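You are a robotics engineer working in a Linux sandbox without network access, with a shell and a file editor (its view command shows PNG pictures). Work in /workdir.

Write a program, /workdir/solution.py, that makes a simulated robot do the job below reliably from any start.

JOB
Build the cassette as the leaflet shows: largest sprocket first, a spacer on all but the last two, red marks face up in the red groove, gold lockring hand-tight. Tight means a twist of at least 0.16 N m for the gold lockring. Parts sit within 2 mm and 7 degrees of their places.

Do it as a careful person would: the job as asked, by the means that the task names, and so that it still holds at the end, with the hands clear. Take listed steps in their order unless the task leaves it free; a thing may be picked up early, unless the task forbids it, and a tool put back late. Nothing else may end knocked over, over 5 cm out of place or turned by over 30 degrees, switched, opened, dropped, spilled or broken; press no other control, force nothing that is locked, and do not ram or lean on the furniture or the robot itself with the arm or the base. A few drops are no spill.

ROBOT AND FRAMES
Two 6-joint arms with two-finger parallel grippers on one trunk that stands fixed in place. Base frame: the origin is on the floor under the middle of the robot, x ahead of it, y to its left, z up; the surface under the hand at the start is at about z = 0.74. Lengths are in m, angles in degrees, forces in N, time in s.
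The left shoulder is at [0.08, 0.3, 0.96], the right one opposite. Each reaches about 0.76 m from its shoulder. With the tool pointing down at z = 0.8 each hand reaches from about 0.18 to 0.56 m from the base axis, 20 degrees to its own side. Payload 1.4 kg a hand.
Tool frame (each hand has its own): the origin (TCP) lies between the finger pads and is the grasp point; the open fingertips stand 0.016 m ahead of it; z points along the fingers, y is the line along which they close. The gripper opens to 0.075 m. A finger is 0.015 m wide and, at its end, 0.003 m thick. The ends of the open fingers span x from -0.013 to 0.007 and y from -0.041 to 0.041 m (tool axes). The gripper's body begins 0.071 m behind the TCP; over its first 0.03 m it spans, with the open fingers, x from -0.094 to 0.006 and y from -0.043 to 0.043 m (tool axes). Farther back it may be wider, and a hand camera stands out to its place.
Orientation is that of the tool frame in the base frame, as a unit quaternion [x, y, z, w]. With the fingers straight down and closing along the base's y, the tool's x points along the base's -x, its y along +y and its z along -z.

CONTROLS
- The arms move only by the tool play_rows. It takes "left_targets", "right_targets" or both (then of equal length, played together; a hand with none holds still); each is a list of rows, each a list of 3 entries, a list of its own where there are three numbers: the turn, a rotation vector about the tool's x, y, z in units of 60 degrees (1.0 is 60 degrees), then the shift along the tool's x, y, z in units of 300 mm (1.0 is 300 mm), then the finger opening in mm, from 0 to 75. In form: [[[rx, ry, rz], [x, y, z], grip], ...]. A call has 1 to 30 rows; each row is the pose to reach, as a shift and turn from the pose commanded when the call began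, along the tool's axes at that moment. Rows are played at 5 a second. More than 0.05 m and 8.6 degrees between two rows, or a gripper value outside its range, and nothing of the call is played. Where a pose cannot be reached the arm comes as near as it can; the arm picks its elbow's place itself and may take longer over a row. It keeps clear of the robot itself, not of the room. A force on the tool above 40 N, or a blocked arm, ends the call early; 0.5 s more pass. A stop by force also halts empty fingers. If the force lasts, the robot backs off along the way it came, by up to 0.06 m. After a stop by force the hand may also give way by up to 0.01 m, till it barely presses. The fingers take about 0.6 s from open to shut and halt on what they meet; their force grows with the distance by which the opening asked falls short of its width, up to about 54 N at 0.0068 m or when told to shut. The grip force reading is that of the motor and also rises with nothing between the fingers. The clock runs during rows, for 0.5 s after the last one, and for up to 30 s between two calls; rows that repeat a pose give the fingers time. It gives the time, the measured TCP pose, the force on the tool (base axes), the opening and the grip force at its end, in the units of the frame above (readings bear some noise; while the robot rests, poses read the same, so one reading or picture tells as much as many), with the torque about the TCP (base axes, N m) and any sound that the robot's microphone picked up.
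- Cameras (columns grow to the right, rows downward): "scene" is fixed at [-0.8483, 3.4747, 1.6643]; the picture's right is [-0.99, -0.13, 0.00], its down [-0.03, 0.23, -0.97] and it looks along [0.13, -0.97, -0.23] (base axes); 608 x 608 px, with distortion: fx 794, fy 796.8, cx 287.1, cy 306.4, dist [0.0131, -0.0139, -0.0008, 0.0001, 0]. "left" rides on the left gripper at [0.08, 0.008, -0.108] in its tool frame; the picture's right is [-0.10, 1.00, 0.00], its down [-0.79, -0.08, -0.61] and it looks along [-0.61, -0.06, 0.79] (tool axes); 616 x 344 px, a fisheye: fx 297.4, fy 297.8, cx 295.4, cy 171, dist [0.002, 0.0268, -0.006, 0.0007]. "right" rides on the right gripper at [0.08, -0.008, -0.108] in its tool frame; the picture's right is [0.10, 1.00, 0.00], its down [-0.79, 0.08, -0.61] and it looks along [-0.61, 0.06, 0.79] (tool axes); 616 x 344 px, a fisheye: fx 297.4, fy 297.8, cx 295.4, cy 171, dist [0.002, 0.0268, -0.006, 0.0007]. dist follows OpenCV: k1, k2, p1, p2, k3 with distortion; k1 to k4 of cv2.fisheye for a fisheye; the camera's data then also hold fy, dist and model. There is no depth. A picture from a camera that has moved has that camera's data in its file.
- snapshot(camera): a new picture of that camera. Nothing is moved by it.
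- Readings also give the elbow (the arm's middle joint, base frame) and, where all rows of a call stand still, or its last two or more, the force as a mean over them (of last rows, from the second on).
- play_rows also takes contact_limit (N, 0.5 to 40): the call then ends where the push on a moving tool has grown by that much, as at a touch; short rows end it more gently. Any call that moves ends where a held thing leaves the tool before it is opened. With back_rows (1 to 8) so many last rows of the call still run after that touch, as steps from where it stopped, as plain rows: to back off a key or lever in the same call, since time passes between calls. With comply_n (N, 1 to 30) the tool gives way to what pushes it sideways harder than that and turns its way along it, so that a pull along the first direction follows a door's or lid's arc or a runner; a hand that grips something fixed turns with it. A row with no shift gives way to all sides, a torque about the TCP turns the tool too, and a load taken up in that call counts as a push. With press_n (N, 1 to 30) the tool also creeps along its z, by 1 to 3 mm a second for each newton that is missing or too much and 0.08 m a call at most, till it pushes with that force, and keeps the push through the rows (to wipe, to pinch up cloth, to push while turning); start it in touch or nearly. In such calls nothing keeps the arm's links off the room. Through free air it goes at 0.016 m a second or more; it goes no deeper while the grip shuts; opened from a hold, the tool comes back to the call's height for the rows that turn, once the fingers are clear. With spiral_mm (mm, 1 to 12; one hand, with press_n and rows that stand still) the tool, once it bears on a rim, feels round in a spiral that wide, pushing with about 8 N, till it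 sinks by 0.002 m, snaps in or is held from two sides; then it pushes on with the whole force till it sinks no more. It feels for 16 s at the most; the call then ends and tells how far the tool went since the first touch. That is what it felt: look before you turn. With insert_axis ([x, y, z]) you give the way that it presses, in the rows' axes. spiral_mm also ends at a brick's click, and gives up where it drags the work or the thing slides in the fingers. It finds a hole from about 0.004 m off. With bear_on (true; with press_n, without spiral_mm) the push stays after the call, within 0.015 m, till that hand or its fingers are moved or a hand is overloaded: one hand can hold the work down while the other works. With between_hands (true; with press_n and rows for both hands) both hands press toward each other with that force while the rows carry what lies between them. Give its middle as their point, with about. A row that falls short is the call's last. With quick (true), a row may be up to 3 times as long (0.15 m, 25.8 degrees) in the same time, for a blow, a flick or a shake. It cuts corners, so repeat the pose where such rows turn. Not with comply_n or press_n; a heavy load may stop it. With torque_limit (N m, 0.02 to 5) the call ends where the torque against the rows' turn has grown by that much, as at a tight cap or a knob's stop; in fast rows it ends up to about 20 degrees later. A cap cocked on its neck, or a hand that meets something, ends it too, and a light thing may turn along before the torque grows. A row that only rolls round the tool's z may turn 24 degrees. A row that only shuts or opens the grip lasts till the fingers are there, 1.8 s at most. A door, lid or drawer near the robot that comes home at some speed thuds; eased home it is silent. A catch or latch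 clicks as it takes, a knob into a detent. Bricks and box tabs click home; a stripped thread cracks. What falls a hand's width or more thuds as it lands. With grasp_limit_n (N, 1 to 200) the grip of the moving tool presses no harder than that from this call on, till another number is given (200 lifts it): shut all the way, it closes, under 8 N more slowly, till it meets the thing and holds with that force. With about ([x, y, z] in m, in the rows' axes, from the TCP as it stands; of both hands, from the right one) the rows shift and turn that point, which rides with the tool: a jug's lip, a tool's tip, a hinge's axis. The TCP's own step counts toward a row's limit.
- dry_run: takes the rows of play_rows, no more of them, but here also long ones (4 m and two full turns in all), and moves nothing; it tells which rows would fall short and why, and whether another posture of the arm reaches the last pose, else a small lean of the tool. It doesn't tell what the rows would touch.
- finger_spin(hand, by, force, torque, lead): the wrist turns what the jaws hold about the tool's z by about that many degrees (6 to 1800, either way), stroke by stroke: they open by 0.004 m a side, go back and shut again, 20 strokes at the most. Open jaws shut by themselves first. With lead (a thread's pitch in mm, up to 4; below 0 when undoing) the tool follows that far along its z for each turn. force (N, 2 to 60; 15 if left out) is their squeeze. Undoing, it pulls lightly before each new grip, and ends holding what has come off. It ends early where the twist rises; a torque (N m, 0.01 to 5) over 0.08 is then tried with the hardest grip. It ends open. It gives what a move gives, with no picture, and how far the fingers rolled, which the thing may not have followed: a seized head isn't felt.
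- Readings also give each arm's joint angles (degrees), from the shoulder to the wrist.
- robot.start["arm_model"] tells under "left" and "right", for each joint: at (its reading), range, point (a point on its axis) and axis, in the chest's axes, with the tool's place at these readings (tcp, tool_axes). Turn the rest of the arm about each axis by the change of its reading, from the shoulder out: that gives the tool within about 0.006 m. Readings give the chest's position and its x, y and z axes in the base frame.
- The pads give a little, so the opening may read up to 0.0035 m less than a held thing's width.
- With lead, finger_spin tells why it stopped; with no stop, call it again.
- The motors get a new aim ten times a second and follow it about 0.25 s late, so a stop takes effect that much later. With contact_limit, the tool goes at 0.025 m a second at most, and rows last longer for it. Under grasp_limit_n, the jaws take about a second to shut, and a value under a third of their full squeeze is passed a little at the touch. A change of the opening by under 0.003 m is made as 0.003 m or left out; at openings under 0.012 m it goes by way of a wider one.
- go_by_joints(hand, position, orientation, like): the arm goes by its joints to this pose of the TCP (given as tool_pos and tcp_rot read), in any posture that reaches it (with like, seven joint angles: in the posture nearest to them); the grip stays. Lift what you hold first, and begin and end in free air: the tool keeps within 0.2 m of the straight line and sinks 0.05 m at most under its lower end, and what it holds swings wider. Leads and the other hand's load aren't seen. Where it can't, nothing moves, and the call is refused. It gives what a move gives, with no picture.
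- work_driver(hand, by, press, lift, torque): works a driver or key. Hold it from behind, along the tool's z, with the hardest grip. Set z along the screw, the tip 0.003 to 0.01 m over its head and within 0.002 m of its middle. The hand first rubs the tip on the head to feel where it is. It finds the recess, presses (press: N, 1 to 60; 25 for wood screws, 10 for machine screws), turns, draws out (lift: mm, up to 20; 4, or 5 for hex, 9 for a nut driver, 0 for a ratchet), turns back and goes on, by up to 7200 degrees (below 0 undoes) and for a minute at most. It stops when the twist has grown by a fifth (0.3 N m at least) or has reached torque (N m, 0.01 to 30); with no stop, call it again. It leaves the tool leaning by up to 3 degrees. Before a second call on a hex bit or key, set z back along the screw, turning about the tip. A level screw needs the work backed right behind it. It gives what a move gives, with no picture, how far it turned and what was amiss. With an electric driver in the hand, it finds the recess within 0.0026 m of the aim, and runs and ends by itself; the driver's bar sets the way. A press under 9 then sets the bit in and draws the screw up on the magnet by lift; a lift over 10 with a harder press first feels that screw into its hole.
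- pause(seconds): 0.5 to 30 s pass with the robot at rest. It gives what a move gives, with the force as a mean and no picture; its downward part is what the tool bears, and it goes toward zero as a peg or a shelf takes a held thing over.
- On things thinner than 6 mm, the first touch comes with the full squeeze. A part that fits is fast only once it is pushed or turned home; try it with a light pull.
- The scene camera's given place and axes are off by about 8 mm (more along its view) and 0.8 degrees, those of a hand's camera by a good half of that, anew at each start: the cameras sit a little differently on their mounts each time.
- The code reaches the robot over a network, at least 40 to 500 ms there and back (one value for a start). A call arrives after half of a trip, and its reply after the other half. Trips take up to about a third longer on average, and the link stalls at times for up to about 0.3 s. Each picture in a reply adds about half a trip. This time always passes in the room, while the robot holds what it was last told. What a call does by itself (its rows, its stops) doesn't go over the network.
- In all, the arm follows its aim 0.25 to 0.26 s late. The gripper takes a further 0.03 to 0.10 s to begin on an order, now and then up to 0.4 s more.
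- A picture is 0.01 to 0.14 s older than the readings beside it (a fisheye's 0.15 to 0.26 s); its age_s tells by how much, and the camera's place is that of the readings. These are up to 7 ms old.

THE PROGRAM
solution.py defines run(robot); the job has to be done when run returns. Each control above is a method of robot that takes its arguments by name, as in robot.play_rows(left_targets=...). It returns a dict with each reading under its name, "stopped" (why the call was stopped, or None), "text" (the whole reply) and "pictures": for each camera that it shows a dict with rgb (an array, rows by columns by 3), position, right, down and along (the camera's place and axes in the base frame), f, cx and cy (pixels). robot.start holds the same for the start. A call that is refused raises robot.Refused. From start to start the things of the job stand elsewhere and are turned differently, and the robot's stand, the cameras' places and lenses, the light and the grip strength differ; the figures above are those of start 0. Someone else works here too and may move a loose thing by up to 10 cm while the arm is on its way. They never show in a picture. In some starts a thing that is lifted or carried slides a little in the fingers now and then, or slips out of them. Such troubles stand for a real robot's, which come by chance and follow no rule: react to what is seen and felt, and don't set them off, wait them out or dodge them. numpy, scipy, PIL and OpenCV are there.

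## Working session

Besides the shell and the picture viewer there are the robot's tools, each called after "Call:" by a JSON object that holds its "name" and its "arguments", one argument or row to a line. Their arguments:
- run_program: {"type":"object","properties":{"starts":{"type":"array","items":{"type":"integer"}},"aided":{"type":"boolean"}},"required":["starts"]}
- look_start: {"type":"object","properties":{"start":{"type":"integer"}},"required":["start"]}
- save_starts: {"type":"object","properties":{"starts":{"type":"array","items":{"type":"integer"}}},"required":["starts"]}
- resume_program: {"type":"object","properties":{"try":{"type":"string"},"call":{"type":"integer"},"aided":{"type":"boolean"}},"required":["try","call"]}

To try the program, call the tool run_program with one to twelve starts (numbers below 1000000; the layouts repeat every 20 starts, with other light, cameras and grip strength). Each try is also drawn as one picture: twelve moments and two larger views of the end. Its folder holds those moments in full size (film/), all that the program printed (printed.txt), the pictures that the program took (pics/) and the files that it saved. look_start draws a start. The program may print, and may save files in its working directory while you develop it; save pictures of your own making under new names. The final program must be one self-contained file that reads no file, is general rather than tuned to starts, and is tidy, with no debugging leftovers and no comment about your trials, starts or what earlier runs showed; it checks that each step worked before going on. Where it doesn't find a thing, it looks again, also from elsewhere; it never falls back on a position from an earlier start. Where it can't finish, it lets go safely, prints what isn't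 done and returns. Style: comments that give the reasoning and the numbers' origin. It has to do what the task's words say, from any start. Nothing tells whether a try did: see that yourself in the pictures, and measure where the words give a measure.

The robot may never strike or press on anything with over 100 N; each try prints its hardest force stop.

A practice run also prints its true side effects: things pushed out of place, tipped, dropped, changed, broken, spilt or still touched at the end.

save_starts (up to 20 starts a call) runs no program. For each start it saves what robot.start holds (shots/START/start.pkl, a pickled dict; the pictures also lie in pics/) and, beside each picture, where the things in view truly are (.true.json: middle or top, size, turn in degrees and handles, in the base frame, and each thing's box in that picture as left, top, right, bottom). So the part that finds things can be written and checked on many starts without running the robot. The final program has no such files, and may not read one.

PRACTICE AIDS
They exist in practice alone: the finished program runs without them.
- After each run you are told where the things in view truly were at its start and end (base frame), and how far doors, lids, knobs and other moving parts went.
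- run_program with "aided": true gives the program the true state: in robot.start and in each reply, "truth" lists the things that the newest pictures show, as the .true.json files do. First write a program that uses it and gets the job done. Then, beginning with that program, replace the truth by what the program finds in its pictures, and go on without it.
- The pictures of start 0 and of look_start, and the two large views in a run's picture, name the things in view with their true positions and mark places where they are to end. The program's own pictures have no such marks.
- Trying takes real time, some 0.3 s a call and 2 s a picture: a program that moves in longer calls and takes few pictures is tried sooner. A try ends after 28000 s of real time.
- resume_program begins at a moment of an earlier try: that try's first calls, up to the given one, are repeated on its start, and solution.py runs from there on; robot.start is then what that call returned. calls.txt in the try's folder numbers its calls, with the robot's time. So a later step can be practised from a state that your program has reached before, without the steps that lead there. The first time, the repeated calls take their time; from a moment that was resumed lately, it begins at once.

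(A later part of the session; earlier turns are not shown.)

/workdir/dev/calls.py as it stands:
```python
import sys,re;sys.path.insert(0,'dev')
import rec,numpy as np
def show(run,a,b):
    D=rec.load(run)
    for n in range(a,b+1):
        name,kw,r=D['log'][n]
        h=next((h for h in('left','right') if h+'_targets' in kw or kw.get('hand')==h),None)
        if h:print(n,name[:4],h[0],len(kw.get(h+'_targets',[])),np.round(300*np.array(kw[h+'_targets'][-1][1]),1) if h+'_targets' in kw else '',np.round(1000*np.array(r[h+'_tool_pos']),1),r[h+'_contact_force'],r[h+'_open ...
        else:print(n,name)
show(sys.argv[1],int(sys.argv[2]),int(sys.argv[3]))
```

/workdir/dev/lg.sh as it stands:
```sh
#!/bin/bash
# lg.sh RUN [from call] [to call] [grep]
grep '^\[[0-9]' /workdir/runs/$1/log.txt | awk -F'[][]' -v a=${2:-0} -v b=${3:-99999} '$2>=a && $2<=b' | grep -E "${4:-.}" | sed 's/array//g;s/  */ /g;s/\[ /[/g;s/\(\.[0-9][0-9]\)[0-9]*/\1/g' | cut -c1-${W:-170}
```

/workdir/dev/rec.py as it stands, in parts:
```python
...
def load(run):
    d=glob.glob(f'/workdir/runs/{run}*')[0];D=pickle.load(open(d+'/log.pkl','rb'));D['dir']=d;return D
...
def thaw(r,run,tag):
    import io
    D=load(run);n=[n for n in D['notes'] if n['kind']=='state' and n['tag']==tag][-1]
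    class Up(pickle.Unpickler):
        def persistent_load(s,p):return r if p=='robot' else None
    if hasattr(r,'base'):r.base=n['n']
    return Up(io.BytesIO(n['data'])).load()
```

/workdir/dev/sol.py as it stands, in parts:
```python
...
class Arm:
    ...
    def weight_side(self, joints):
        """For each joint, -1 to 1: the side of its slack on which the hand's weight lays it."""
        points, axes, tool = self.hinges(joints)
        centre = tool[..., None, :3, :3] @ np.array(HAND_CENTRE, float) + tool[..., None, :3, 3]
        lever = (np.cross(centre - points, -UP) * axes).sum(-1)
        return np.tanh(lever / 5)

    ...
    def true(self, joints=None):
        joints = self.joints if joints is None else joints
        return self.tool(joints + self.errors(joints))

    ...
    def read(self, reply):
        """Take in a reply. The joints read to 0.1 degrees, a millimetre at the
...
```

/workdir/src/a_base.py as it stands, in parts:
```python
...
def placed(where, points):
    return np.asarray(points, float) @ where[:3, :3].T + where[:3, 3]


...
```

```bash
cd /workdir; for s in 97 100 102 98 91 95; do echo == $s; W=150 dev/lg.sh 032_start$s 0 9999 "heading|peg |lifted|gripped|TROUBLE" | awk '/heading -6[05] left/{c=8} c&&c--' | head -24; done
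```

```text
== 97
[296] heading -65 left [-5.7 122.09 -153.56]
[298] peg [0.37 -0.88 0.63 -0.08 0.07 0. ] 0.96 0.18
[301] gripped 39.6 15.0 [-0.83 -1.02 -0.9 -0.27 0.17 -0.17]
[302] lifted 39.5 14.9 1.06 [4.1 -3.5 -9. ]
[302] TROUBLE the spacer sticks on its peg None
[312] heading -65 left [-5.7 122.09 -153.56]
[314] peg [1.07 -1.62 0.81 -0.11 0.04 0. ] 1.0 0.18
[318] gripped 39.6 16.1 [-1.32 -0.95 -0.63 -0.18 -0. -0.19]
[319] lifted 39.5 16.5 1.50 [4.5 -3.1 -9.1]
[319] TROUBLE the spacer sticks on its peg None
[361] heading -65 left [-5.7 122.09 -153.56]
[363] peg [0.24 -4.16 0.71 -0.02 0.12 0. ] 0.96 0.18
[366] gripped 39.30 8.9 [0.13 -0.34 0.21 -0.09 0.11 -0.29]
[367] lifted 39.30 8.2 17.34 [0.3 -0.4 -0.3]
[388] gripped 1.0 52.4 [0.42 0.33 -0.18 0.16 -0.1 0.08]
[389] lifted 1.0 [-0.1 0.1 -0.7] 21.05
[406] heading 80 right [-4.82 -122.41 -153.58]
[408] peg [-0.95 1.8 -0.83 -0.04 0.09 0. ] 0.9 0.17
== 100
[326] heading -65 left [-5.98 122.86 -153.68]
[329] peg [2.24 1.4 1.51 -0.03 0.06 0. ] 0.98 0.21
[332] gripped 39.4 16.5 [0.33 -0.57 -0.32 0.03 -0.06 -0.51]
[333] lifted 39.4 15.5 2.37 [3.8 -2.7 -8.8]
[333] TROUBLE the spacer sticks on its peg None
[341] heading -65 left [-5.98 122.86 -153.68]
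[343] peg [-1.11 2.08 0.93 -0.1 0.02 0. ] 1.0 0.21
[346] gripped 39.69 16.2 [-0.92 -0.09 -1.5 -0.34 0.05 -0.25]
[347] lifted 39.69 16.6 0.88 [4.4 -2.9 -9.5]
[347] TROUBLE the spacer sticks on its peg None
[390] heading -65 left [-5.98 122.86 -153.68]
[392] peg [-1.73 0.55 1. -0.09 0.04 0. ] 0.92 0.2
[397] gripped 39.4 16.9 [-0.06 0.17 0.19 -0.12 0.15 0.08]
[398] lifted 39.4 16.6 2.83 [5. -3.8 -9.4]
[398] TROUBLE the spacer sticks on its peg None
[406] heading -65 left [-5.98 122.86 -153.68]
[408] peg [-1.33 3.15 1.07 -0.01 -0.03 0. ] 0.9 0.21
[411] gripped 39.69 16.9 [-1.21 -0.17 -0.52 -0.37 0.29 -0.28]
[412] lifted 39.69 16.4 1.67 [4. -2.5 -8.8]
[412] TROUBLE the spacer sticks on its peg None
[452] heading -70 left [-5.98 122.86 -153.68]
[454] peg [-2.16 1.27 0.97 -0.03 0.03 0. ] 0.94 0.21
[457] gripped 39.1 13.8 [-0.25 0.46 0.54 -0.06 -0.01 -0.01]
== 102
[316] heading -65 left [-6.07 121.94 -153.9 ]
[318] peg [2.8 1.03 1.09 -0.08 0.02 0. ] 0.96 0.18
[325] gripped 39.80 15.4 [0.34 0.4 -1.24 0.08 0.02 -0.2 ]
[326] lifted 39.80 15.4 0.04 [4.4 -3.6 -8. ]
[326] TROUBLE the spacer sticks on its peg None
[334] heading -65 left [-6.07 121.94 -153.9 ]
[336] peg [2.36 -1.15 1.17 -0.09 0. 0. ] 0.92 0.17
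[342] gripped 39.80 14.9 [-0.47 0.58 -0.86 0.12 0.25 -0.03]
[343] lifted 39.80 15.6 0.85 [3.4 -4. -7.4]
[343] TROUBLE the spacer sticks on its peg None
[382] heading -65 left [-6.07 121.94 -153.9 ]
[384] peg [1.35 -2.66 1.53 -0.08 0.01 -0. ] 0.92 0.17
[390] gripped 39.80 16.0 [0.84 0.52 -0.03 0.3 -0.23 0.08]
[391] lifted 39.0 12.5 18.05 [0.4 0.1 -0.8]
[411] gripped 1.2 50.9 [0.16 0.31 -1.26 -0.03 0.5 0.08]
[412] lifted 1.2 [-0.8 0.1 -1. ] 21.33
[429] heading 80 right [-4.54 -122.92 -153.66]
[431] peg [1.51 0.42 -1.98 -0.12 0.01 0. ] 1.0 0.17
== 98
[852] heading -65 left [-4.86 121.87 -153.8 ]
[854] peg [1.22 -3.82 0.31 -0.03 -0.04 0. ] 0.92 0.18
[856] TROUBLE the left hand came down on something None
[863] heading -65 left [-4.86 121.87 -153.8 ]
[865] peg [2.56 -2.63 0.35 -0.03 0. 0. ] 0.98 0.18
[867] TROUBLE the left hand came down on something None
[908] heading -65 left [-4.86 121.87 -153.8 ]
[910] peg [1.41 -3.4 0.24 -0.05 -0.01 0. ] 0.94 0.18
[912] TROUBLE the left hand came down on something None
[919] heading -65 left [-4.86 121.87 -153.8 ]
[921] peg [2.8 -2.4 0.61 0.01 0.01 0. ] 0.96 0.19
[924] TROUBLE the left hand came down on something None
[968] heading -65 left [-4.86 121.87 -153.8 ]
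[970] peg [1.27 -3.88 0.74 0. -0.03 0. ] 0.92 0.18
[972] TROUBLE the left hand came down on something None
[982] heading -65 left [-4.86 121.87 -153.8 ]
[984] peg [1.81 -2.37 0.53 0.02 0.02 0. ] 0.94 0.18
[986] TROUBLE the left hand came down on something None
[1027] heading -70 left [-4.86 121.87 -153.8 ]
[1029] peg [0.94 -3.11 0.12 -0.01 0.03 0. ] 0.94 0.18
[1031] TROUBLE the left hand came down on something None
[1040] heading -60 left [-4.86 121.87 -153.8 ]
[1042] peg [2.16 -1.92 0.3 -0.02 -0.03 0. ] 0.96 0.18
[1044] TROUBLE the left hand came down on something None
== 91
[340] heading -65 left [-5.39 121.77 -153.81]
[342] peg [3.78 1.66 2.01 -0.03 -0.01 -0. ] 1.0 0.23
[349] gripped 39.4 9.9 [-0.35 -1.2 1.39 -0.25 0.35 -0.17]
[350] lifted 39.1 8.3 18.67 [0.9 0.1 -0.7]
[371] gripped 0.9 58.6 [1.02 0.17 0.34 -0.08 0.09 -0.07]
[372] lifted 0.9 [-1.6 0. -0.7] 22.90
[390] heading 80 right [-5.28 -123.01 -153.65]
[392] peg [0.97 3.56 0.13 -0.03 -0.06 0. ] 0.96 0.18
== 95
[290] heading -65 left [-4.55 121.94 -153.73]
[292] peg [1.12 -0.45 1.31 -0.06 0.11 0. ] 0.9 0.21
[297] gripped 39.80 10.4 [-0.97 -0.2 -1.35 -0.01 0.03 -0.14]
[298] lifted 39.1 7.7 15.31 [-0.1 -0.6 -0.9]
[319] gripped 0.9 54.0 [0.44 -0.65 -1.24 0.01 0.25 0.25]
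[320] lifted 0.9 [-0.5 0.6 0.2] 20.01
[338] heading 80 right [-5.97 -122.32 -153.69]
[340] peg [-0.56 0.47 -0.65 -0.03 0.06 0. ] 0.94 0.18
```

```bash
cd /workdir; cat > dev/sp.py <<'E'
import re,sys,glob
import numpy as np
rows=[]
for d in sorted(glob.glob('runs/03[12]_*')):
    L=[l for l in open(d+'/log.txt') if l.startswith('[') and l[1].isdigit()]
    cur=None
    for l in L:
        n=re.findall(r'-?\d+\.?\d*(?:e-?\d+)?',l)
        if ' heading ' in l:
            cur=dict(run=d[5:].replace('_start','/'),call=int(n[0]),h=int(n[1]),side='L' if 'left' in l else 'R',x=round(float(n[2])),y=round(float(n[3])),g=None,l=None,t='');rows.append(cur)
        elif cur is not None:
            if ' lockring ' in l and cur['g'] is None: rows.pop();cur=None
            elif ' gripped ' in l and cur['g'] is None: cur['g']=(float(n[1]),float(n[2]),round(float(n[5]),1))
            elif ' lifted ' in l and cur['l'] is None: cur['l']=(round(float(n[1]),1),float(n[2]),round(float(n[3])));
            elif 'TROUBLE' in l: cur['t']=l.split('TROUBLE')[1][:25];cur=None
            elif ' firm ' in l: cur=None
import collections
G=collections.defaultdict(list)
for r in rows:G[(r['side'],round(r['x']/75)*75,r['h'])].append(r)
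for k in sorted(G):
    v=G[k];ok=[r for r in v if not r['t']]
    print(k,len(v),'ok',len(ok),'sq ok',[round(r['g'][1]) for r in ok if r['g']][:25],'| bad',[(r['run'],r['t'][12:20],r['g'] and round(r['g'][1])) for r in v if r['t']][:5])
E
python dev/sp.py; python - <<'E'
import pickle,numpy as np
s=pickle.load(open('/workdir/shots/0/start.pkl','rb'));print(s['arm_model']['left']['range'],s['arm_model']['right']['range'])
E
python dev/calls.py 032_start100 327 335; python dev/calls.py 032_start98 853 857;python dev/calls.py 032_start95 291 299
```

```text
('L', -150, -50) 2 ok 2 sq ok [0, 0] | bad []
('L', -150, -45) 1 ok 1 sq ok [0] | bad []
('L', -150, -40) 1 ok 1 sq ok [0] | bad []
('L', -150, -35) 2 ok 2 sq ok [0, 38] | bad []
('L', -150, -30) 2 ok 2 sq ok [18, 11] | bad []
('L', -150, -25) 8 ok 8 sq ok [16, 9, 15, 12, 10, 17, 15, 18] | bad []
('L', -150, -15) 1 ok 1 sq ok [8] | bad []
('L', -75, -20) 10 ok 10 sq ok [14, 12, 8, 0, 2, 15, 11, 12, 9, 12] | bad []
('L', -75, -15) 3 ok 3 sq ok [9, 8, 12] | bad []
('L', -75, 5) 1 ok 1 sq ok [6] | bad []
('L', 0, -75) 1 ok 0 sq ok [] | bad [('032/98', 'nd came ', None)]
('L', 0, -70) 2 ok 1 sq ok [14] | bad [('032/98', 'nd came ', None)]
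('L', 0, -65) 24 ok 9 sq ok [8, 16, 10, 10, 10, 10, 9, 9, 18] | bad [('032/100', 'sticks o', 16), ('032/100', 'sticks o', 16), ('032/100', 'sticks o', 17), ('032/100', 'sticks o', 17), ('032/102', 'sticks o', 15)]
('L', 0, -60) 3 ok 1 sq ok [6] | bad [('032/98', 'nd came ', None), ('032/98', 'nd came ', None)]
('L', 0, -35) 1 ok 0 sq ok [] | bad [('032/98', 'nd came ', None)]
('R', -150, 20) 6 ok 6 sq ok [14, 5, 7, 7, 8, 10] | bad []
('R', -150, 25) 6 ok 6 sq ok [10, 12, 7, 12, 18, 12] | bad []
('R', -75, 0) 1 ok 0 sq ok [] | bad [('032/98', 'and was ', 11)]
('R', -75, 15) 1 ok 0 sq ok [] | bad [('032/98', 'and was ', 7)]
('R', -75, 20) 13 ok 12 sq ok [15, 9, 14, 12, 8, 7, 14, 12, 7, 14, 15, 12] | bad [('032/98', 'and was ', 7)]
('R', -75, 35) 1 ok 0 sq ok [] | bad [('032/98', 'and was ', 11)]
('R', 0, 80) 11 ok 11 sq ok [7, 6, 29, 29, 24, 13, 20, 27, 8, 16, 9] | bad []
[[-148.0, 173.0], [-88.0, 118.0], [0.0, 0.0], [2.0, 175.0], [-88.0, 88.0], [2.0, 178.0], [-118.0, 118.0]] [[-148.0, 173.0], [-88.0, 118.0], [0.0, 0.0], [2.0, 175.0], [-88.0, 88.0], [2.0, 178.0], [-118.0, 118.0]]
327 play l 30 [130.2 -72.8 140.6] [497.3 142.8 823.4] [0.1, 0.1, 0.9] 0.0554 [ 11  32   0 108   8  55 -45]
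328 play l 2 [-0.  0.  0.] [497.4 142.9 823.8] [-1.3, -0.5, 0.2] 0.0554 [ 11  32   0 108   8  55 -45]
329 snapshot
330 play l 6 [20.4  1.3 22.5] [502.  140.6 795.5] [0.1, 0.6, 0.0] 0.0554 [ 11  37   0 108   2  55 -45]
331 play l 8 [13.5 -1.4 10.3] [501.4 141.7 778.5] [0.0, -0.4, 0.5] 0.0554 [ 11  39   0 109   0  55 -46]
332 play l 6 [0. 0. 0.] [501.  141.5 778.2] [-1.5, 0.7, 1.5] 0.0394 [ 11  40   0 108   0  55 -46]
333 play l 14 [-18.1   2.  -16.9] [501.3 142.5 780.9] [3.8, -2.7, -8.8] 0.0394 [ 11  39   0 108   2  56 -47]
334 play l 6 [ 0.  0. -0.] [498.6 142.7 785.2] [2.0, -0.1, -2.0] 0.0554 [ 11  38   0 108   4  55 -47]
335 play l 12 [ 11.3  -0.3 -36.2] [488.1 170.9 815.9] [1.5, -0.3, 0.5] 0.0554 [  8  32   0 110  10  54 -51]
853 play l 26 [135.7 -66.1 145.3] [491.6  97.4 832.7] [-0.7, 0.5, 1.3] 0.0553 [ 18  32   0 106   7  59 -39]
854 snapshot
855 play l 7 [22.4 -2.3 31.4] [497.3  91.5 798.2] [0.7, 0.5, 0.8] 0.0553 [ 18  38   0 107  -1  58 -39]
856 play l 8 [13.8 -4.4 12.3] [493.   89.9 777.8] [-0.5, 0.6, 0.1] 0.0553 [ 18  40   0 107  -3  59 -39]
857 play l 16 [ -6.    5.5 -53. ] [483.  121.5 814.4] [1.3, -0.8, 0.3] 0.0553 [ 15  32   0 111   4  58 -43]
291 play l 20 [131.9 -67.6 126.9] [495.6  98.7 821.7] [0.0, -0.1, -0.1] 0.0547 [ 17  35   0 104   7  57 -38]
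292 snapshot
293 play l 6 [22.9 -0.5 21.9] [493.9  97.7 789.7] [-0.4, 0.4, 0.3] 0.0547 [ 17  39   0 105   2  57 -37]
294 play l 6 [10.8  1.1  9.7] [493.7  99.6 775.8] [0.3, -0.1, -0.1] 0.0547 [ 17  41   0 106   0  57 -37]
295 play l 10 [-0.4 -0.1  1.3] [493.7  98.7 777. ] [-0.5, 0.3, 0.0] 0.0547 [ 17  41   0 106   0  57 -37]
296 play l 10 [1.1 0.4 1.6] [493.9  98.6 774.1] [-0.1, 0.8, 0.8] 0.0547 [ 17  41   0 106  -1  57 -37]
297 play l 6 [-0. -0.  0.] [493.2  98.3 773.8] [0.2, 1.5, 1.5] 0.0398 [ 17  41   0 106  -1  57 -37]
298 play l 14 [-18.   -0.3 -17.6] [492.3  99.9 790.4] [-0.1, -0.6, -0.9] 0.0391 [ 17  39   0 106   3  58 -38]
299 play l 6 [0. 0. 0.] [491.9  99.6 791.5] [0.4, 0.0, -0.5] 0.0384 [ 17  39   0 106   3  57 -38]
```

```bash
cd /workdir; ls runs/032_start98 | head -30; cat > /tmp/a.py <<'E'
import sys;sys.path[:0]=['/workdir/dev']
import rec,sol;from sol import *
np.set_printoptions(precision=2,suppress=True,linewidth=200)
class R:pass
import pickle
for run,tag,ns in (('032_start98','done8',(853,855,856)),('032_start100','done8',(328,330,331,332,333)),('032_start95','done8',(291,293,294,296,297,298))):
    try:b,part=rec.thaw(R(),run,tag)
    except Exception as e: print(e);continue
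    D=rec.load(run);a=b.arms['left']
    print(run,'offset',a.offset,'play',a.play,'hub',b.board.hub[:3,3])
    for n in ns:
        a.read(D['log'][n][2]);T=a.true()
        print(n,a.joints,a.weight_side(a.joints),placed(inverse(b.board.hub),T[:3,3]),round(np.degrees(np.arcsin(-T[2,2])),1),a.force,a.torque)
E
python /tmp/a.py
```

```text
calls.txt
film
film.png
log.pkl
log.txt
pics
printed.txt
solution.py
032_start98 offset [-2.43  0.16  0.4   1.3  -0.68 -0.92] play [ 0.    0.    0.    0.4  -0.12  0.12] hub [504.49 -15.02 918.74]
853 [ 17.6   32.08 106.13   6.73  58.69 -39.29] [0.   1.   1.   1.   1.   0.05] [ -9.36 131.99 -91.69] 45.4 [-0.7  0.5  1.3] [-0.03  0.04  0.  ]
855 [ 17.98  37.64 106.86  -0.61  58.5  -39.  ] [0.   1.   1.   1.   1.   0.06] [  -3.81  126.27 -126.22] 44.6 [0.7 0.5 0.8] [-0.03  0.01  0.05]
856 [ 18.33  40.44 107.2   -2.71  58.6  -38.6 ] [0.   1.   1.   1.   1.   0.03] [  -8.27  124.77 -146.37] 45.3 [-0.5  0.6  0.1] [-0.04  0.01  0.01]
032_start100 offset [-1.63  0.51  0.21  1.52 -0.53 -0.06] play [0.   0.   0.   0.27 0.01 0.06] hub [503.19  24.71 914.68]
328 [ 11.21  32.33 107.61   8.12  55.18 -45.29] [0.   1.   1.   1.   1.   0.07] [ -9.3  131.04 -98.05] 45.3 [-1.3 -0.5  0.2] [ 0.01 -0.02 -0.01]
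330 [ 11.34  36.85 108.22   2.42  55.07 -45.39] [0.   1.   1.   1.   1.   0.08] [  -4.95  128.89 -126.42] 44.9 [0.1 0.6 0. ] [ 0.02  0.03 -0.01]
331 [ 11.19  39.32 108.71  -0.18  54.89 -45.89] [0.   1.   1.   1.   1.   0.08] [  -5.76  129.98 -143.34] 44.9 [ 0.  -0.4  0.5] [0.   0.01 0.03]
332 [ 11.18  39.45 108.44   0.33  54.69 -46.29] [0.   1.   1.   1.   1.   0.08] [  -6.16  129.77 -143.59] 45.0 [-1.5  0.7  1.5] [ 0.09 -0.13  0.09]
333 [ 11.4   38.96 107.96   1.75  55.68 -46.69] [0.   1.   1.   1.   1.   0.09] [  -5.88  130.81 -140.89] 46.0 [ 3.8 -2.7 -8.8] [-0.06 -0.07 -0.02]
032_start95 offset [ 0.92  0.21 -0.39 -0.79  1.47 -0.25] play [ 0.    0.   -0.    0.28  0.02  0.1 ] hub [502.77 -33.56 918.37]
291 [ 16.78  34.92 104.04   7.32  57.41 -37.5 ] [ 0.    1.    1.    1.    1.   -0.04] [ -4.86 127.75 -96.75] 44.9 [ 0.  -0.1 -0.1] [ 0.01 -0.01  0.  ]
293 [ 16.8   39.25 105.43   1.93  56.99 -37.19] [ 0.    1.    1.    1.    1.   -0.06] [  -6.53  126.74 -128.94] 44.9 [-0.4  0.4  0.3] [-0.01 -0.01  0.03]
294 [ 16.58  41.16 105.96  -0.36  56.99 -37.19] [ 0.    1.    1.    1.    1.   -0.07] [  -6.7   128.66 -142.9 ] 45.0 [ 0.3 -0.1 -0.1] [ 0.02  0.01 -0.02]
296 [ 16.7   41.39 106.21  -1.19  57.   -37.2 ] [ 0.    1.    1.    1.    1.   -0.06] [  -6.53  127.66 -144.56] 44.8 [-0.1  0.8  0.8] [-0.01  0.03 -0.03]
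297 [ 16.8   41.39 106.16  -0.92  57.1  -37.3 ] [ 0.    1.    1.    1.    1.   -0.06] [  -7.25  127.38 -144.86] 45.0 [0.2 1.5 1.5] [-0.01  0.06 -0.04]
298 [ 16.79  38.79 105.69   2.59  57.5  -37.5 ] [ 0.    1.    1.    1.    1.   -0.06] [  -8.14  129.   -128.2 ] 45.5 [-0.1 -0.6 -0.9] [ 0.01 -0.03  0.01]
```

```bash
cd /workdir; cat > dev/lagt.py <<'E'
import sys;sys.path[:0]=['/workdir/dev']
import rec,numpy as np
from scipy.spatial.transform import Rotation as Ro
def P(p,q):
    T=np.eye(4);T[:3,:3]=Ro.from_quat(q).as_matrix();T[:3,3]=1000*np.array(p);return T
def lags(run):
    D=rec.load(run);C={};out={'left':[],'right':[]}
    for n,(name,kw,r) in enumerate(D['log']):
        if name=='go_by_joints' and isinstance(r,dict) and 'stopped' in r:
            C[kw['hand']]=P(kw['position'],kw['orientation']);out[kw['hand']].append((n,'sync'))
        elif name=='play_rows' and isinstance(r,dict) and 'stopped' in r:
            h='left' if 'left_targets' in kw else 'right'
            M=P(r[h+'_tool_pos'],r[h+'_tcp_rot'])
            if h not in C:C[h]=M;continue
            t,s,g=kw[h+'_targets'][-1];S=np.eye(4);S[:3,:3]=Ro.from_rotvec(60*np.array(t),degrees=True).as_matrix();S[:3,3]=300*np.array(s)
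            C[h]=C[h]@S
            cut=r['stopped'] or 'out of reach' in r['text']
            if cut:out[h].append((n,'cut '+str(r['stopped'])));C[h]=M
            else:out[h].append((n,np.r_[C[h][:3,3]-M[:3,3],Ro.from_matrix(C[h][:3,:3]@M[:3,:3].T).as_rotvec(degrees=True)],r[h+'_contact_force']))
    return out
if __name__=='__main__':
    np.set_printoptions(precision=1,suppress=True,linewidth=200)
    o=lags(sys.argv[1])[sys.argv[2]];blk=[]
    def flush():
        if blk:print(blk[0][0],blk[-1][0],len(blk),np.median([b[1] for b in blk],0));blk.clear()
    for e in o:
        if isinstance(e[1],str):flush();print(e)
        else:
            blk.append(e)
            if len(blk)>=int(sys.argv[3]):flush()
    flush()
E
python dev/lagt.py 032_start98 left 25; python dev/lagt.py 032_start100 left 60;
```

```text
(1, 'sync')
2 68 25 [ 0.1  0.3  0.6  0.  -0.2  0. ]
69 101 25 [ 0.3 -0.1  2.6 -0.1 -0.3 -0. ]
102 169 25 [-0.6  0.1 -0.1 -0.1  0.2  0. ]
173 260 25 [-0.1  0.3  0.4  0.2  0.3  0.1]
262 349 25 [-0.   0.2  0.4  0.1 -0.1  0. ]
353 447 25 [ 0.2 -0.5  0.6  0.2 -0.1  0. ]
449 493 25 [-0.2 -0.6  1.7 -0.1 -0.1  0. ]
496 617 25 [-0.8 -0.  -0.3  0.1  0.3 -0. ]
619 709 25 [ 2.2  0.9 -5.1 -0.3  0.6  0.2]
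711 833 25 [-0.2 -1.2 -7.  -0.7  0.8  0.3]
834 868 25 [-1.2 -2.5 -5.9 -0.8  0.7 -0. ]
869 925 25 [-1.5 -2.3 -9.1 -0.9  1.  -0. ]
926 983 25 [-0.4 -1.7 -8.3 -0.8  0.8 -0. ]
985 1041 25 [-0.8 -0.9 -8.  -0.8  0.8 -0.1]
1043 1098 25 [-0.1 -1.1 -8.1 -0.9  0.9 -0.1]
1100 1156 25 [-0.2 -0.8 -8.6 -0.9  0.8 -0.1]
1158 1163 5 [-1.4 -0.9 -8.1 -0.9  0.6 -0.1]
(1, 'sync')
2 132 60 [-0.1  0.   0.3  0.1 -0.1  0. ]
134 292 60 [-0.6 -0.1 -0.1 -0.1 -0.1  0.1]
304 405 60 [-0.9  0.1 -1.2  0.  -0.1  0. ]
407 555 60 [-0.5  0.6 -1.2  0.  -0.1  0.1]
556 935 35 [ 0.4 -0.2 -1.3 -0.2  0.   0.1]
```

```bash
cd /workdir; python - <<'E'
import sys;sys.path[:0]=['/workdir/dev']
import lagt,numpy as np,rec
np.set_printoptions(precision=1,suppress=True,linewidth=200)
o=lagt.lags('032_start98')['left'];D=rec.load('032_start98')
for e in o:
    if 612<e[0]<690:print(e[0],e[1],e[2],np.round(D['log'][e[0]][2]['left_joint angles']).astype(int),[k for k in D['log'][e[0]][2] if 'reach' in k or 'note' in k])
E
W=130 dev/lg.sh 032_start98 0 860 "TROUBLE|STATE done"
```

```text
617 [ 6.3  0.4 -1.8 -0.4  0.4  0.1] [-1.7, 0.7, 0.9] [31 29  0 77 25 72  0] []
619 [ 1.9  0.9 -4.9 -0.1  0.6 -0. ] [0.4, -0.1, 0.0] [-16 -18   0 122  29  78 -13] []
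627 [ 0.2 -0.1 -5.1 -0.4  0.8  0.2] [0.5, -0.5, 0.4] [14 48  0 62 40 66 88] []
629 [-1.5 -1.  -6.2  0.1  1.   0.4] [-1.3, -0.3, -0.2] [  1  72   0  40  49  69 105] []
631 [ 2.5  2.8 -2.2  0.1  0.   0.3] [1.4, -0.5, 0.4] [-16 -18   0 122  30  78 -13] []
635 [ 2.8  1.2 -4.1 -0.4  0.7 -0. ] [-1.4, 1.3, -0.2] [23 51  0 62 24 57 98] []
637 [ 3.4  2.3  0.6 -0.3  0.1  0.1] [0.8, -0.1, 0.0] [20 32  0 95 78 60 92] []
639 [-1.   3.5 -4.8 -0.3  0.6 -0. ] [0.5, -0.6, -0.2] [-10  44   0  96  78  86  81] []
641 [ 1.4  2.8 -2.9 -0.2 -0.1 -0.1] [0.6, 0.2, -0.3] [-16 -17   0 122  30  78 -12] []
647 [ 1.9  0.4 -2.4 -0.5  0.6  0.3] [-1.0, -0.3, -0.6] [ -6  43   0  70  82  66 102] []
649 [ 0.2  0.8 -2.3 -0.1  0.7 -0.3] [0.3, 1.0, -0.7] [ -8  34   0 120  61  80  72] []
651 [ 3.5  1.8 -0.3 -0.1 -0.3  0.1] [1.4, 0.6, 1.0] [-16 -18   0 123  30  78 -13] []
657 [ 2.6  0.7 -1.9 -0.   0.5  0.2] [-1.2, 0.8, 0.3] [-6 30  0 96 84 78 68] []
659 [ 1.4  0.4 -6.4 -0.6  0.6  0.4] [0.1, -0.5, -0.6] [ -8  61   0  67  74  58 108] []
668 [ 1.2  3.3 -5.3 -0.2  0.3  0.4] [0.9, 0.0, -0.5] [-16 -18   0 122  30  78 -13] []
679 [ 2.6  1.7 -5.7 -0.6  1.1  0.2] [-2.6, 0.7, -0.4] [14 52  0 58 46 57 89] []
681 [ 2.3  0.  -5.4 -0.6  1.3  0.6] [0.2, 0.2, 0.3] [ 23  54   0  69  83  59 112] []
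683 [ 2.3  3.8 -5.4 -0.3  0.5  0.6] [0.0, -0.4, 0.5] [-16 -18   0 122  30  78 -13] []
687 [ 4.8  1.5 -6.4 -0.7  1.3  0.3] [-3.1, 1.9, 0.3] [25 58  0 46 39 67 98] []
689 [-0.3 -1.1 -4.  -0.8  0.7  0.3] [0.0, -0.5, -0.2] [20 36  0 87 82 64 84] []
[72] STATE done0
[103] STATE done1
[127] STATE done2
[153] TROUBLE the 28-tooth sprocket isn't seen on the stack ('TRUE', [500.0, -31.0, 918.0], 90.0, 20)
[160] TROUBLE the 28-tooth sprocket lies otherwise than it seemed ('TRUE', [500.0, -31.0, 918.0], 90.0, 20)
[188] TROUBLE the 28-tooth sprocket isn't in its rack ('TRUE', [500.0, -31.0, 918.0], 89.0, 20)
[217] TROUBLE the 28-tooth sprocket isn't in its rack ('TRUE', [500.0, -31.0, 918.0], 89.0, 20)
[246] TROUBLE the 28-tooth sprocket isn't in its rack ('TRUE', [500.0, -31.0, 918.0], 89.0, 20)
[275] TROUBLE the 28-tooth sprocket isn't in its rack ('TRUE', [500.0, -31.0, 918.0], 89.0, 20)
[304] TROUBLE the 28-tooth sprocket isn't in its rack ('TRUE', [500.0, -31.0, 918.0], 89.0, 20)
[333] TROUBLE the 28-tooth sprocket isn't in its rack ('TRUE', [500.0, -31.0, 918.0], 89.0, 20)
[362] TROUBLE the 28-tooth sprocket isn't in its rack ('TRUE', [500.0, -31.0, 918.0], 89.0, 20)
[391] TROUBLE the 28-tooth sprocket isn't in its rack ('TRUE', [500.0, -31.0, 918.0], 89.0, 20)
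[434] STATE done3
[460] STATE done4
[483] STATE done5
[505] STATE done6
[527] STATE done7
[561] TROUBLE the spacer isn't seen on the stack None
[609] TROUBLE the right hand was stopped: stopped in row 6 (right hand): the held thing left the tool; the commanded pose is now t
[618] TROUBLE the spacer isn't where it was thought to be None
[667] TROUBLE the right hand was stopped: stopped in row 6 (right hand): the held thing left the tool; the commanded pose is now t
[719] TROUBLE the right hand was stopped: stopped in row 7 (right hand): the held thing left the tool; the commanded pose is now t
[770] TROUBLE the right hand was stopped: stopped in row 7 (right hand): the held thing left the tool; the commanded pose is now t
[785] TROUBLE the right hand was stopped: stopped in row 13 (right hand): the held thing left the tool; the commanded pose is now 
[797] TROUBLE the right hand was stopped: stopped in row 17 (right hand): the held thing left the tool; the commanded pose is now 
[810] TROUBLE the spacer doesn't come up with the fingers None
[815] STATE done8
[819] TROUBLE the left hand came down on something ('TRUE', [401.0, 214.0, 795.0], -90.0, 90)
[852] STATE done9
[856] TROUBLE the left hand came down on something None
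```

```bash
cd /workdir; W=200 dev/lg.sh 032_start98 128 190 | grep -v route; python - <<'E'
import sys;sys.path[:0]=['/workdir/dev']
import lagt,numpy as np,rec
np.set_printoptions(precision=1,suppress=True,linewidth=200)
o=lagt.lags('032_start98')['left'];D=rec.load('032_start98')
for e in o:
    if 560<e[0]<620:print(e[0],e[1],e[2],np.round(D['log'][e[0]][2]['left_joint angles']).astype(int),len(D['log'][e[0]][1]['left_targets']))
print(D['log'][617][2]['text'][:600])
E
```

```text
[129] mark [-2.8 -2.23 0. ]
[133] at pick [0.04 -0.93 0.07 -0.27 0.23 -0.13] 0.0
[134] gripped 1.3 59.8 [0.9 -1.22 -1.09 -0.28 -0.03 -0.17]
[135] lifted 1.1 [0.2 -0.2 -0.4] 21.38
[140] watch [23.93 49.43 47.05 45.18 70.76 97.18] 0 166
[142] see_hub [2.09 1.59 1.07 0.84 0.02 0.42] 0.81 1.0 -2.5
[145] held [0.71 0.1 6.39 -2.37 -0.19 0.4 ] 0.97 kin [0.49 0.01 -0.1 -1.78 -0.56 0.3 ] [-1.2 -0.6 -0.8]
[148] held [-0.03 -1.16 -2.7 1.32 -1.65 -1.01] 0.97 kin [0.58 -0.91 0.33 -0.13 -0.28 -0.13] [-0.2 1. 0.1]
[148] height [-0.53 -0.19 -3.04]
[149] down -4.1 aim -29.2 -29.20 [-2.8 -1.1 3.6] [0.03 -0.12 -0.04]
[153] SEATED 28-tooth sprocket [-0.15 -0.13 1.07 -4.33 -2.28 -0.51] 0.25 [('twenty-eight', [-1.0, -1.0, -1.0], 90.0, 20)]
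[153] TROUBLE the 28-tooth sprocket isn't seen on the stack ('TRUE', [500.0, -31.0, 918.0], 90.0, 20)
[155] STATE t155
[155] scan [504.49 -15.02 918.74] 1 166
[157] see_hub [-0.66 -0.18 0.44 -0.16 -0.13 0.39] 0.83 1.0 -1.3
[157] SEATED 28-tooth sprocket [1.31 -2.39 -1.15 -3.18 -3.67 -0.59] 0.12 [('twenty-eight', [-1.0, -1.0, -1.0], 90.0, 20)]
[157] on top 0.51 [-2.04 -2.18 3.39 11.8 -10.47 -2.28]
[158] pick_up 219 31 18 left False True -1.0 2 False [0.01 -0.98 -0.2 ] 0
[160] approach 0.58 [4.33 -0.12 -1.87 1.11 -5.01 -0.05]
[160] mark at 17.4 3.3
[160] TROUBLE the 28-tooth sprocket lies otherwise than it seemed ('TRUE', [500.0, -31.0, 918.0], 90.0, 20)
[161] STATE t161
[161] scan [504.49 -15.02 918.74] 0 164
[163] see_hub [-1.37 -0.03 0.46 -0.42 -0.26 0.15] 0.66 1.0 -1.4
[163] SEATED 28-tooth sprocket [1.15 -1.87 0.66 -1.72 -4.19 0.73] 0.18 [('twenty-eight', [-1.0, -1.0, -1.0], 90.0, 20)]
[163] on top 0.34 [-3.12 -2.55 5.6 6.28 -9.42 -2.61]
[163] scan [527.54 -104.29 751.74] 0 274
[165] spotted 0.09 [0.18 0.79 0.59 435.31 -29.82 793.18]
[166] scan [521.42 75.61 751.74] 1 270
[168] spotted 0.1 [0.39 -0.17 0.91 602.39 29.54 778.03]
[169] scan [367.63 -109.72 751.74] 0 269
[171] spotted 0.07 [-0.21 0.05 0.98 513.37 -15.94 757.86]
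[172] scan [361.51 70.17 751.74] 1 269
[174] spotted 0.1 [0.53 0.69 0.5 390.95 11.95 805.52]
[175] scan [532.97 -264.19 751.74] 1 271
[177] spotted 0.05 [0.05 -0.91 0.41 582.8 -212.8 808.4 ]
[178] scan [515.98 235.52 751.74] 0 270
[180] spotted 0.07 [0.51 -0.77 0.38 408.9 241.34 806.23]
[181] scan [373.06 -269.63 751.74] 1 270
[183] spotted 0.04 [-0.14 0.31 0.94 536.61 -180.78 783.39]
[184] scan [356.08 230.08 751.74] 1 270
[186] spotted 0.17 [-0.7 0.01 0.71 426. 230.53 809.47]
[188] mark [184.31 101.31 0. ]
[188] TROUBLE the 28-tooth sprocket isn't in its rack ('TRUE', [500.0, -31.0, 918.0], 89.0, 20)
[190] STATE t190
[190] scan [504.49 -15.02 918.74] 1 165
570 [-0.8 -1.2 -2.9 -0.3  0.4  0. ] [-1.7, 1.4, 0.2] [13 52  0 57 50 62 92] 19
572 [-0.1 -0.7  1.3  0.1 -0.1 -0. ] [0.1, 0.1, -0.8] [-22  40   0 105  64  78  58] 15
574 [ 0.6 -0.9  0.6  0.  -0.3 -0.2] [-0.3, 0.0, -0.5] [-17 -17   0 122  29  78 -13] 22
580 [ 0.  -1.2 -0.3  0.1  0.6  0.1] [-0.3, 0.7, 0.1] [19 33  0 92 84 63 94] 25
582 [-0.7  0.8 -3.   0.2  0.4  0.2] [0.2, -0.1, 0.5] [-2 56  0 74 22 68 91] 13
584 [-0.8  1.   1.3  0.3 -0.1  0. ] [0.2, 0.6, -1.2] [-16 -17   0 122  28  77 -12] 19
590 [-1.  -1.7 -0.2 -0.4  0.4 -0.2] [-2.0, -0.4, -0.7] [-6 45  0 67 53 65 82] 20
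592 [-1.8 -0.9  0.6 -0.4 -0.  -0.3] [-0.1, 0.6, 0.7] [ -7  40   0 113  67  78  67] 15
594 [-0.   2.   1.   0.2 -0.2 -0.1] [1.3, -0.1, 0.1] [-16 -17   0 122  29  78 -12] 23
600 [ 0.8  0.2  1.  -0.3  0.5 -0. ] [-1.6, 0.8, 0.3] [ -7  27   0 101  83  75  74] 23
602 [ 1.9  1.2 -3.3 -0.2  0.3  0.1] [-1.5, -0.9, -0.3] [-8 56  0 73 28 66 89] 13
610 [ 2.1  3.3 -2.5  0.1  0.2  0.3] [-0.4, 0.2, 0.5] [-16 -18   0 122  29  78 -12] 20
617 [ 6.3  0.4 -1.8 -0.4  0.4  0.1] [-1.7, 0.7, 0.9] [31 29  0 77 25 72  0] 16
619 [ 1.9  0.9 -4.9 -0.1  0.6 -0. ] [0.4, -0.1, 0.0] [-16 -18   0 122  29  78 -13] 16
time: 1961.6
left_tool_pos: [0.5013, -0.0241, 0.9933]
left_tcp_rot: [0.302, 0.85, -0.249, 0.352]
left_contact_force: [-1.7, 0.7, 0.9]
left_mean force: [-2.54, 1.15, -0.86]
left_ft_torque: [0.01, -0.02, -0.04]
left_opening: 0.056
left_finger_force: 0.1
left_joint angles: [30.7, 29.2, 0.0, 77.0, 25.3, 71.5, 0.1]
left_elbow: [0.1882, 0.2238, 1.191]
right_tool_pos: [0.3728, -0.3826, 0.9943]
right_tcp_rot: [-0.012, 0.93, -0.011, 0.368]
right_contact_force: [0.7, 0.1, 0.2]
right_mean force: [0.54, -0.17, 0.53]
right_ft_torque: [0.0, 0.02, -0.01]
right_opening: 0.0
right_finger_force: 45.9
right_join
```

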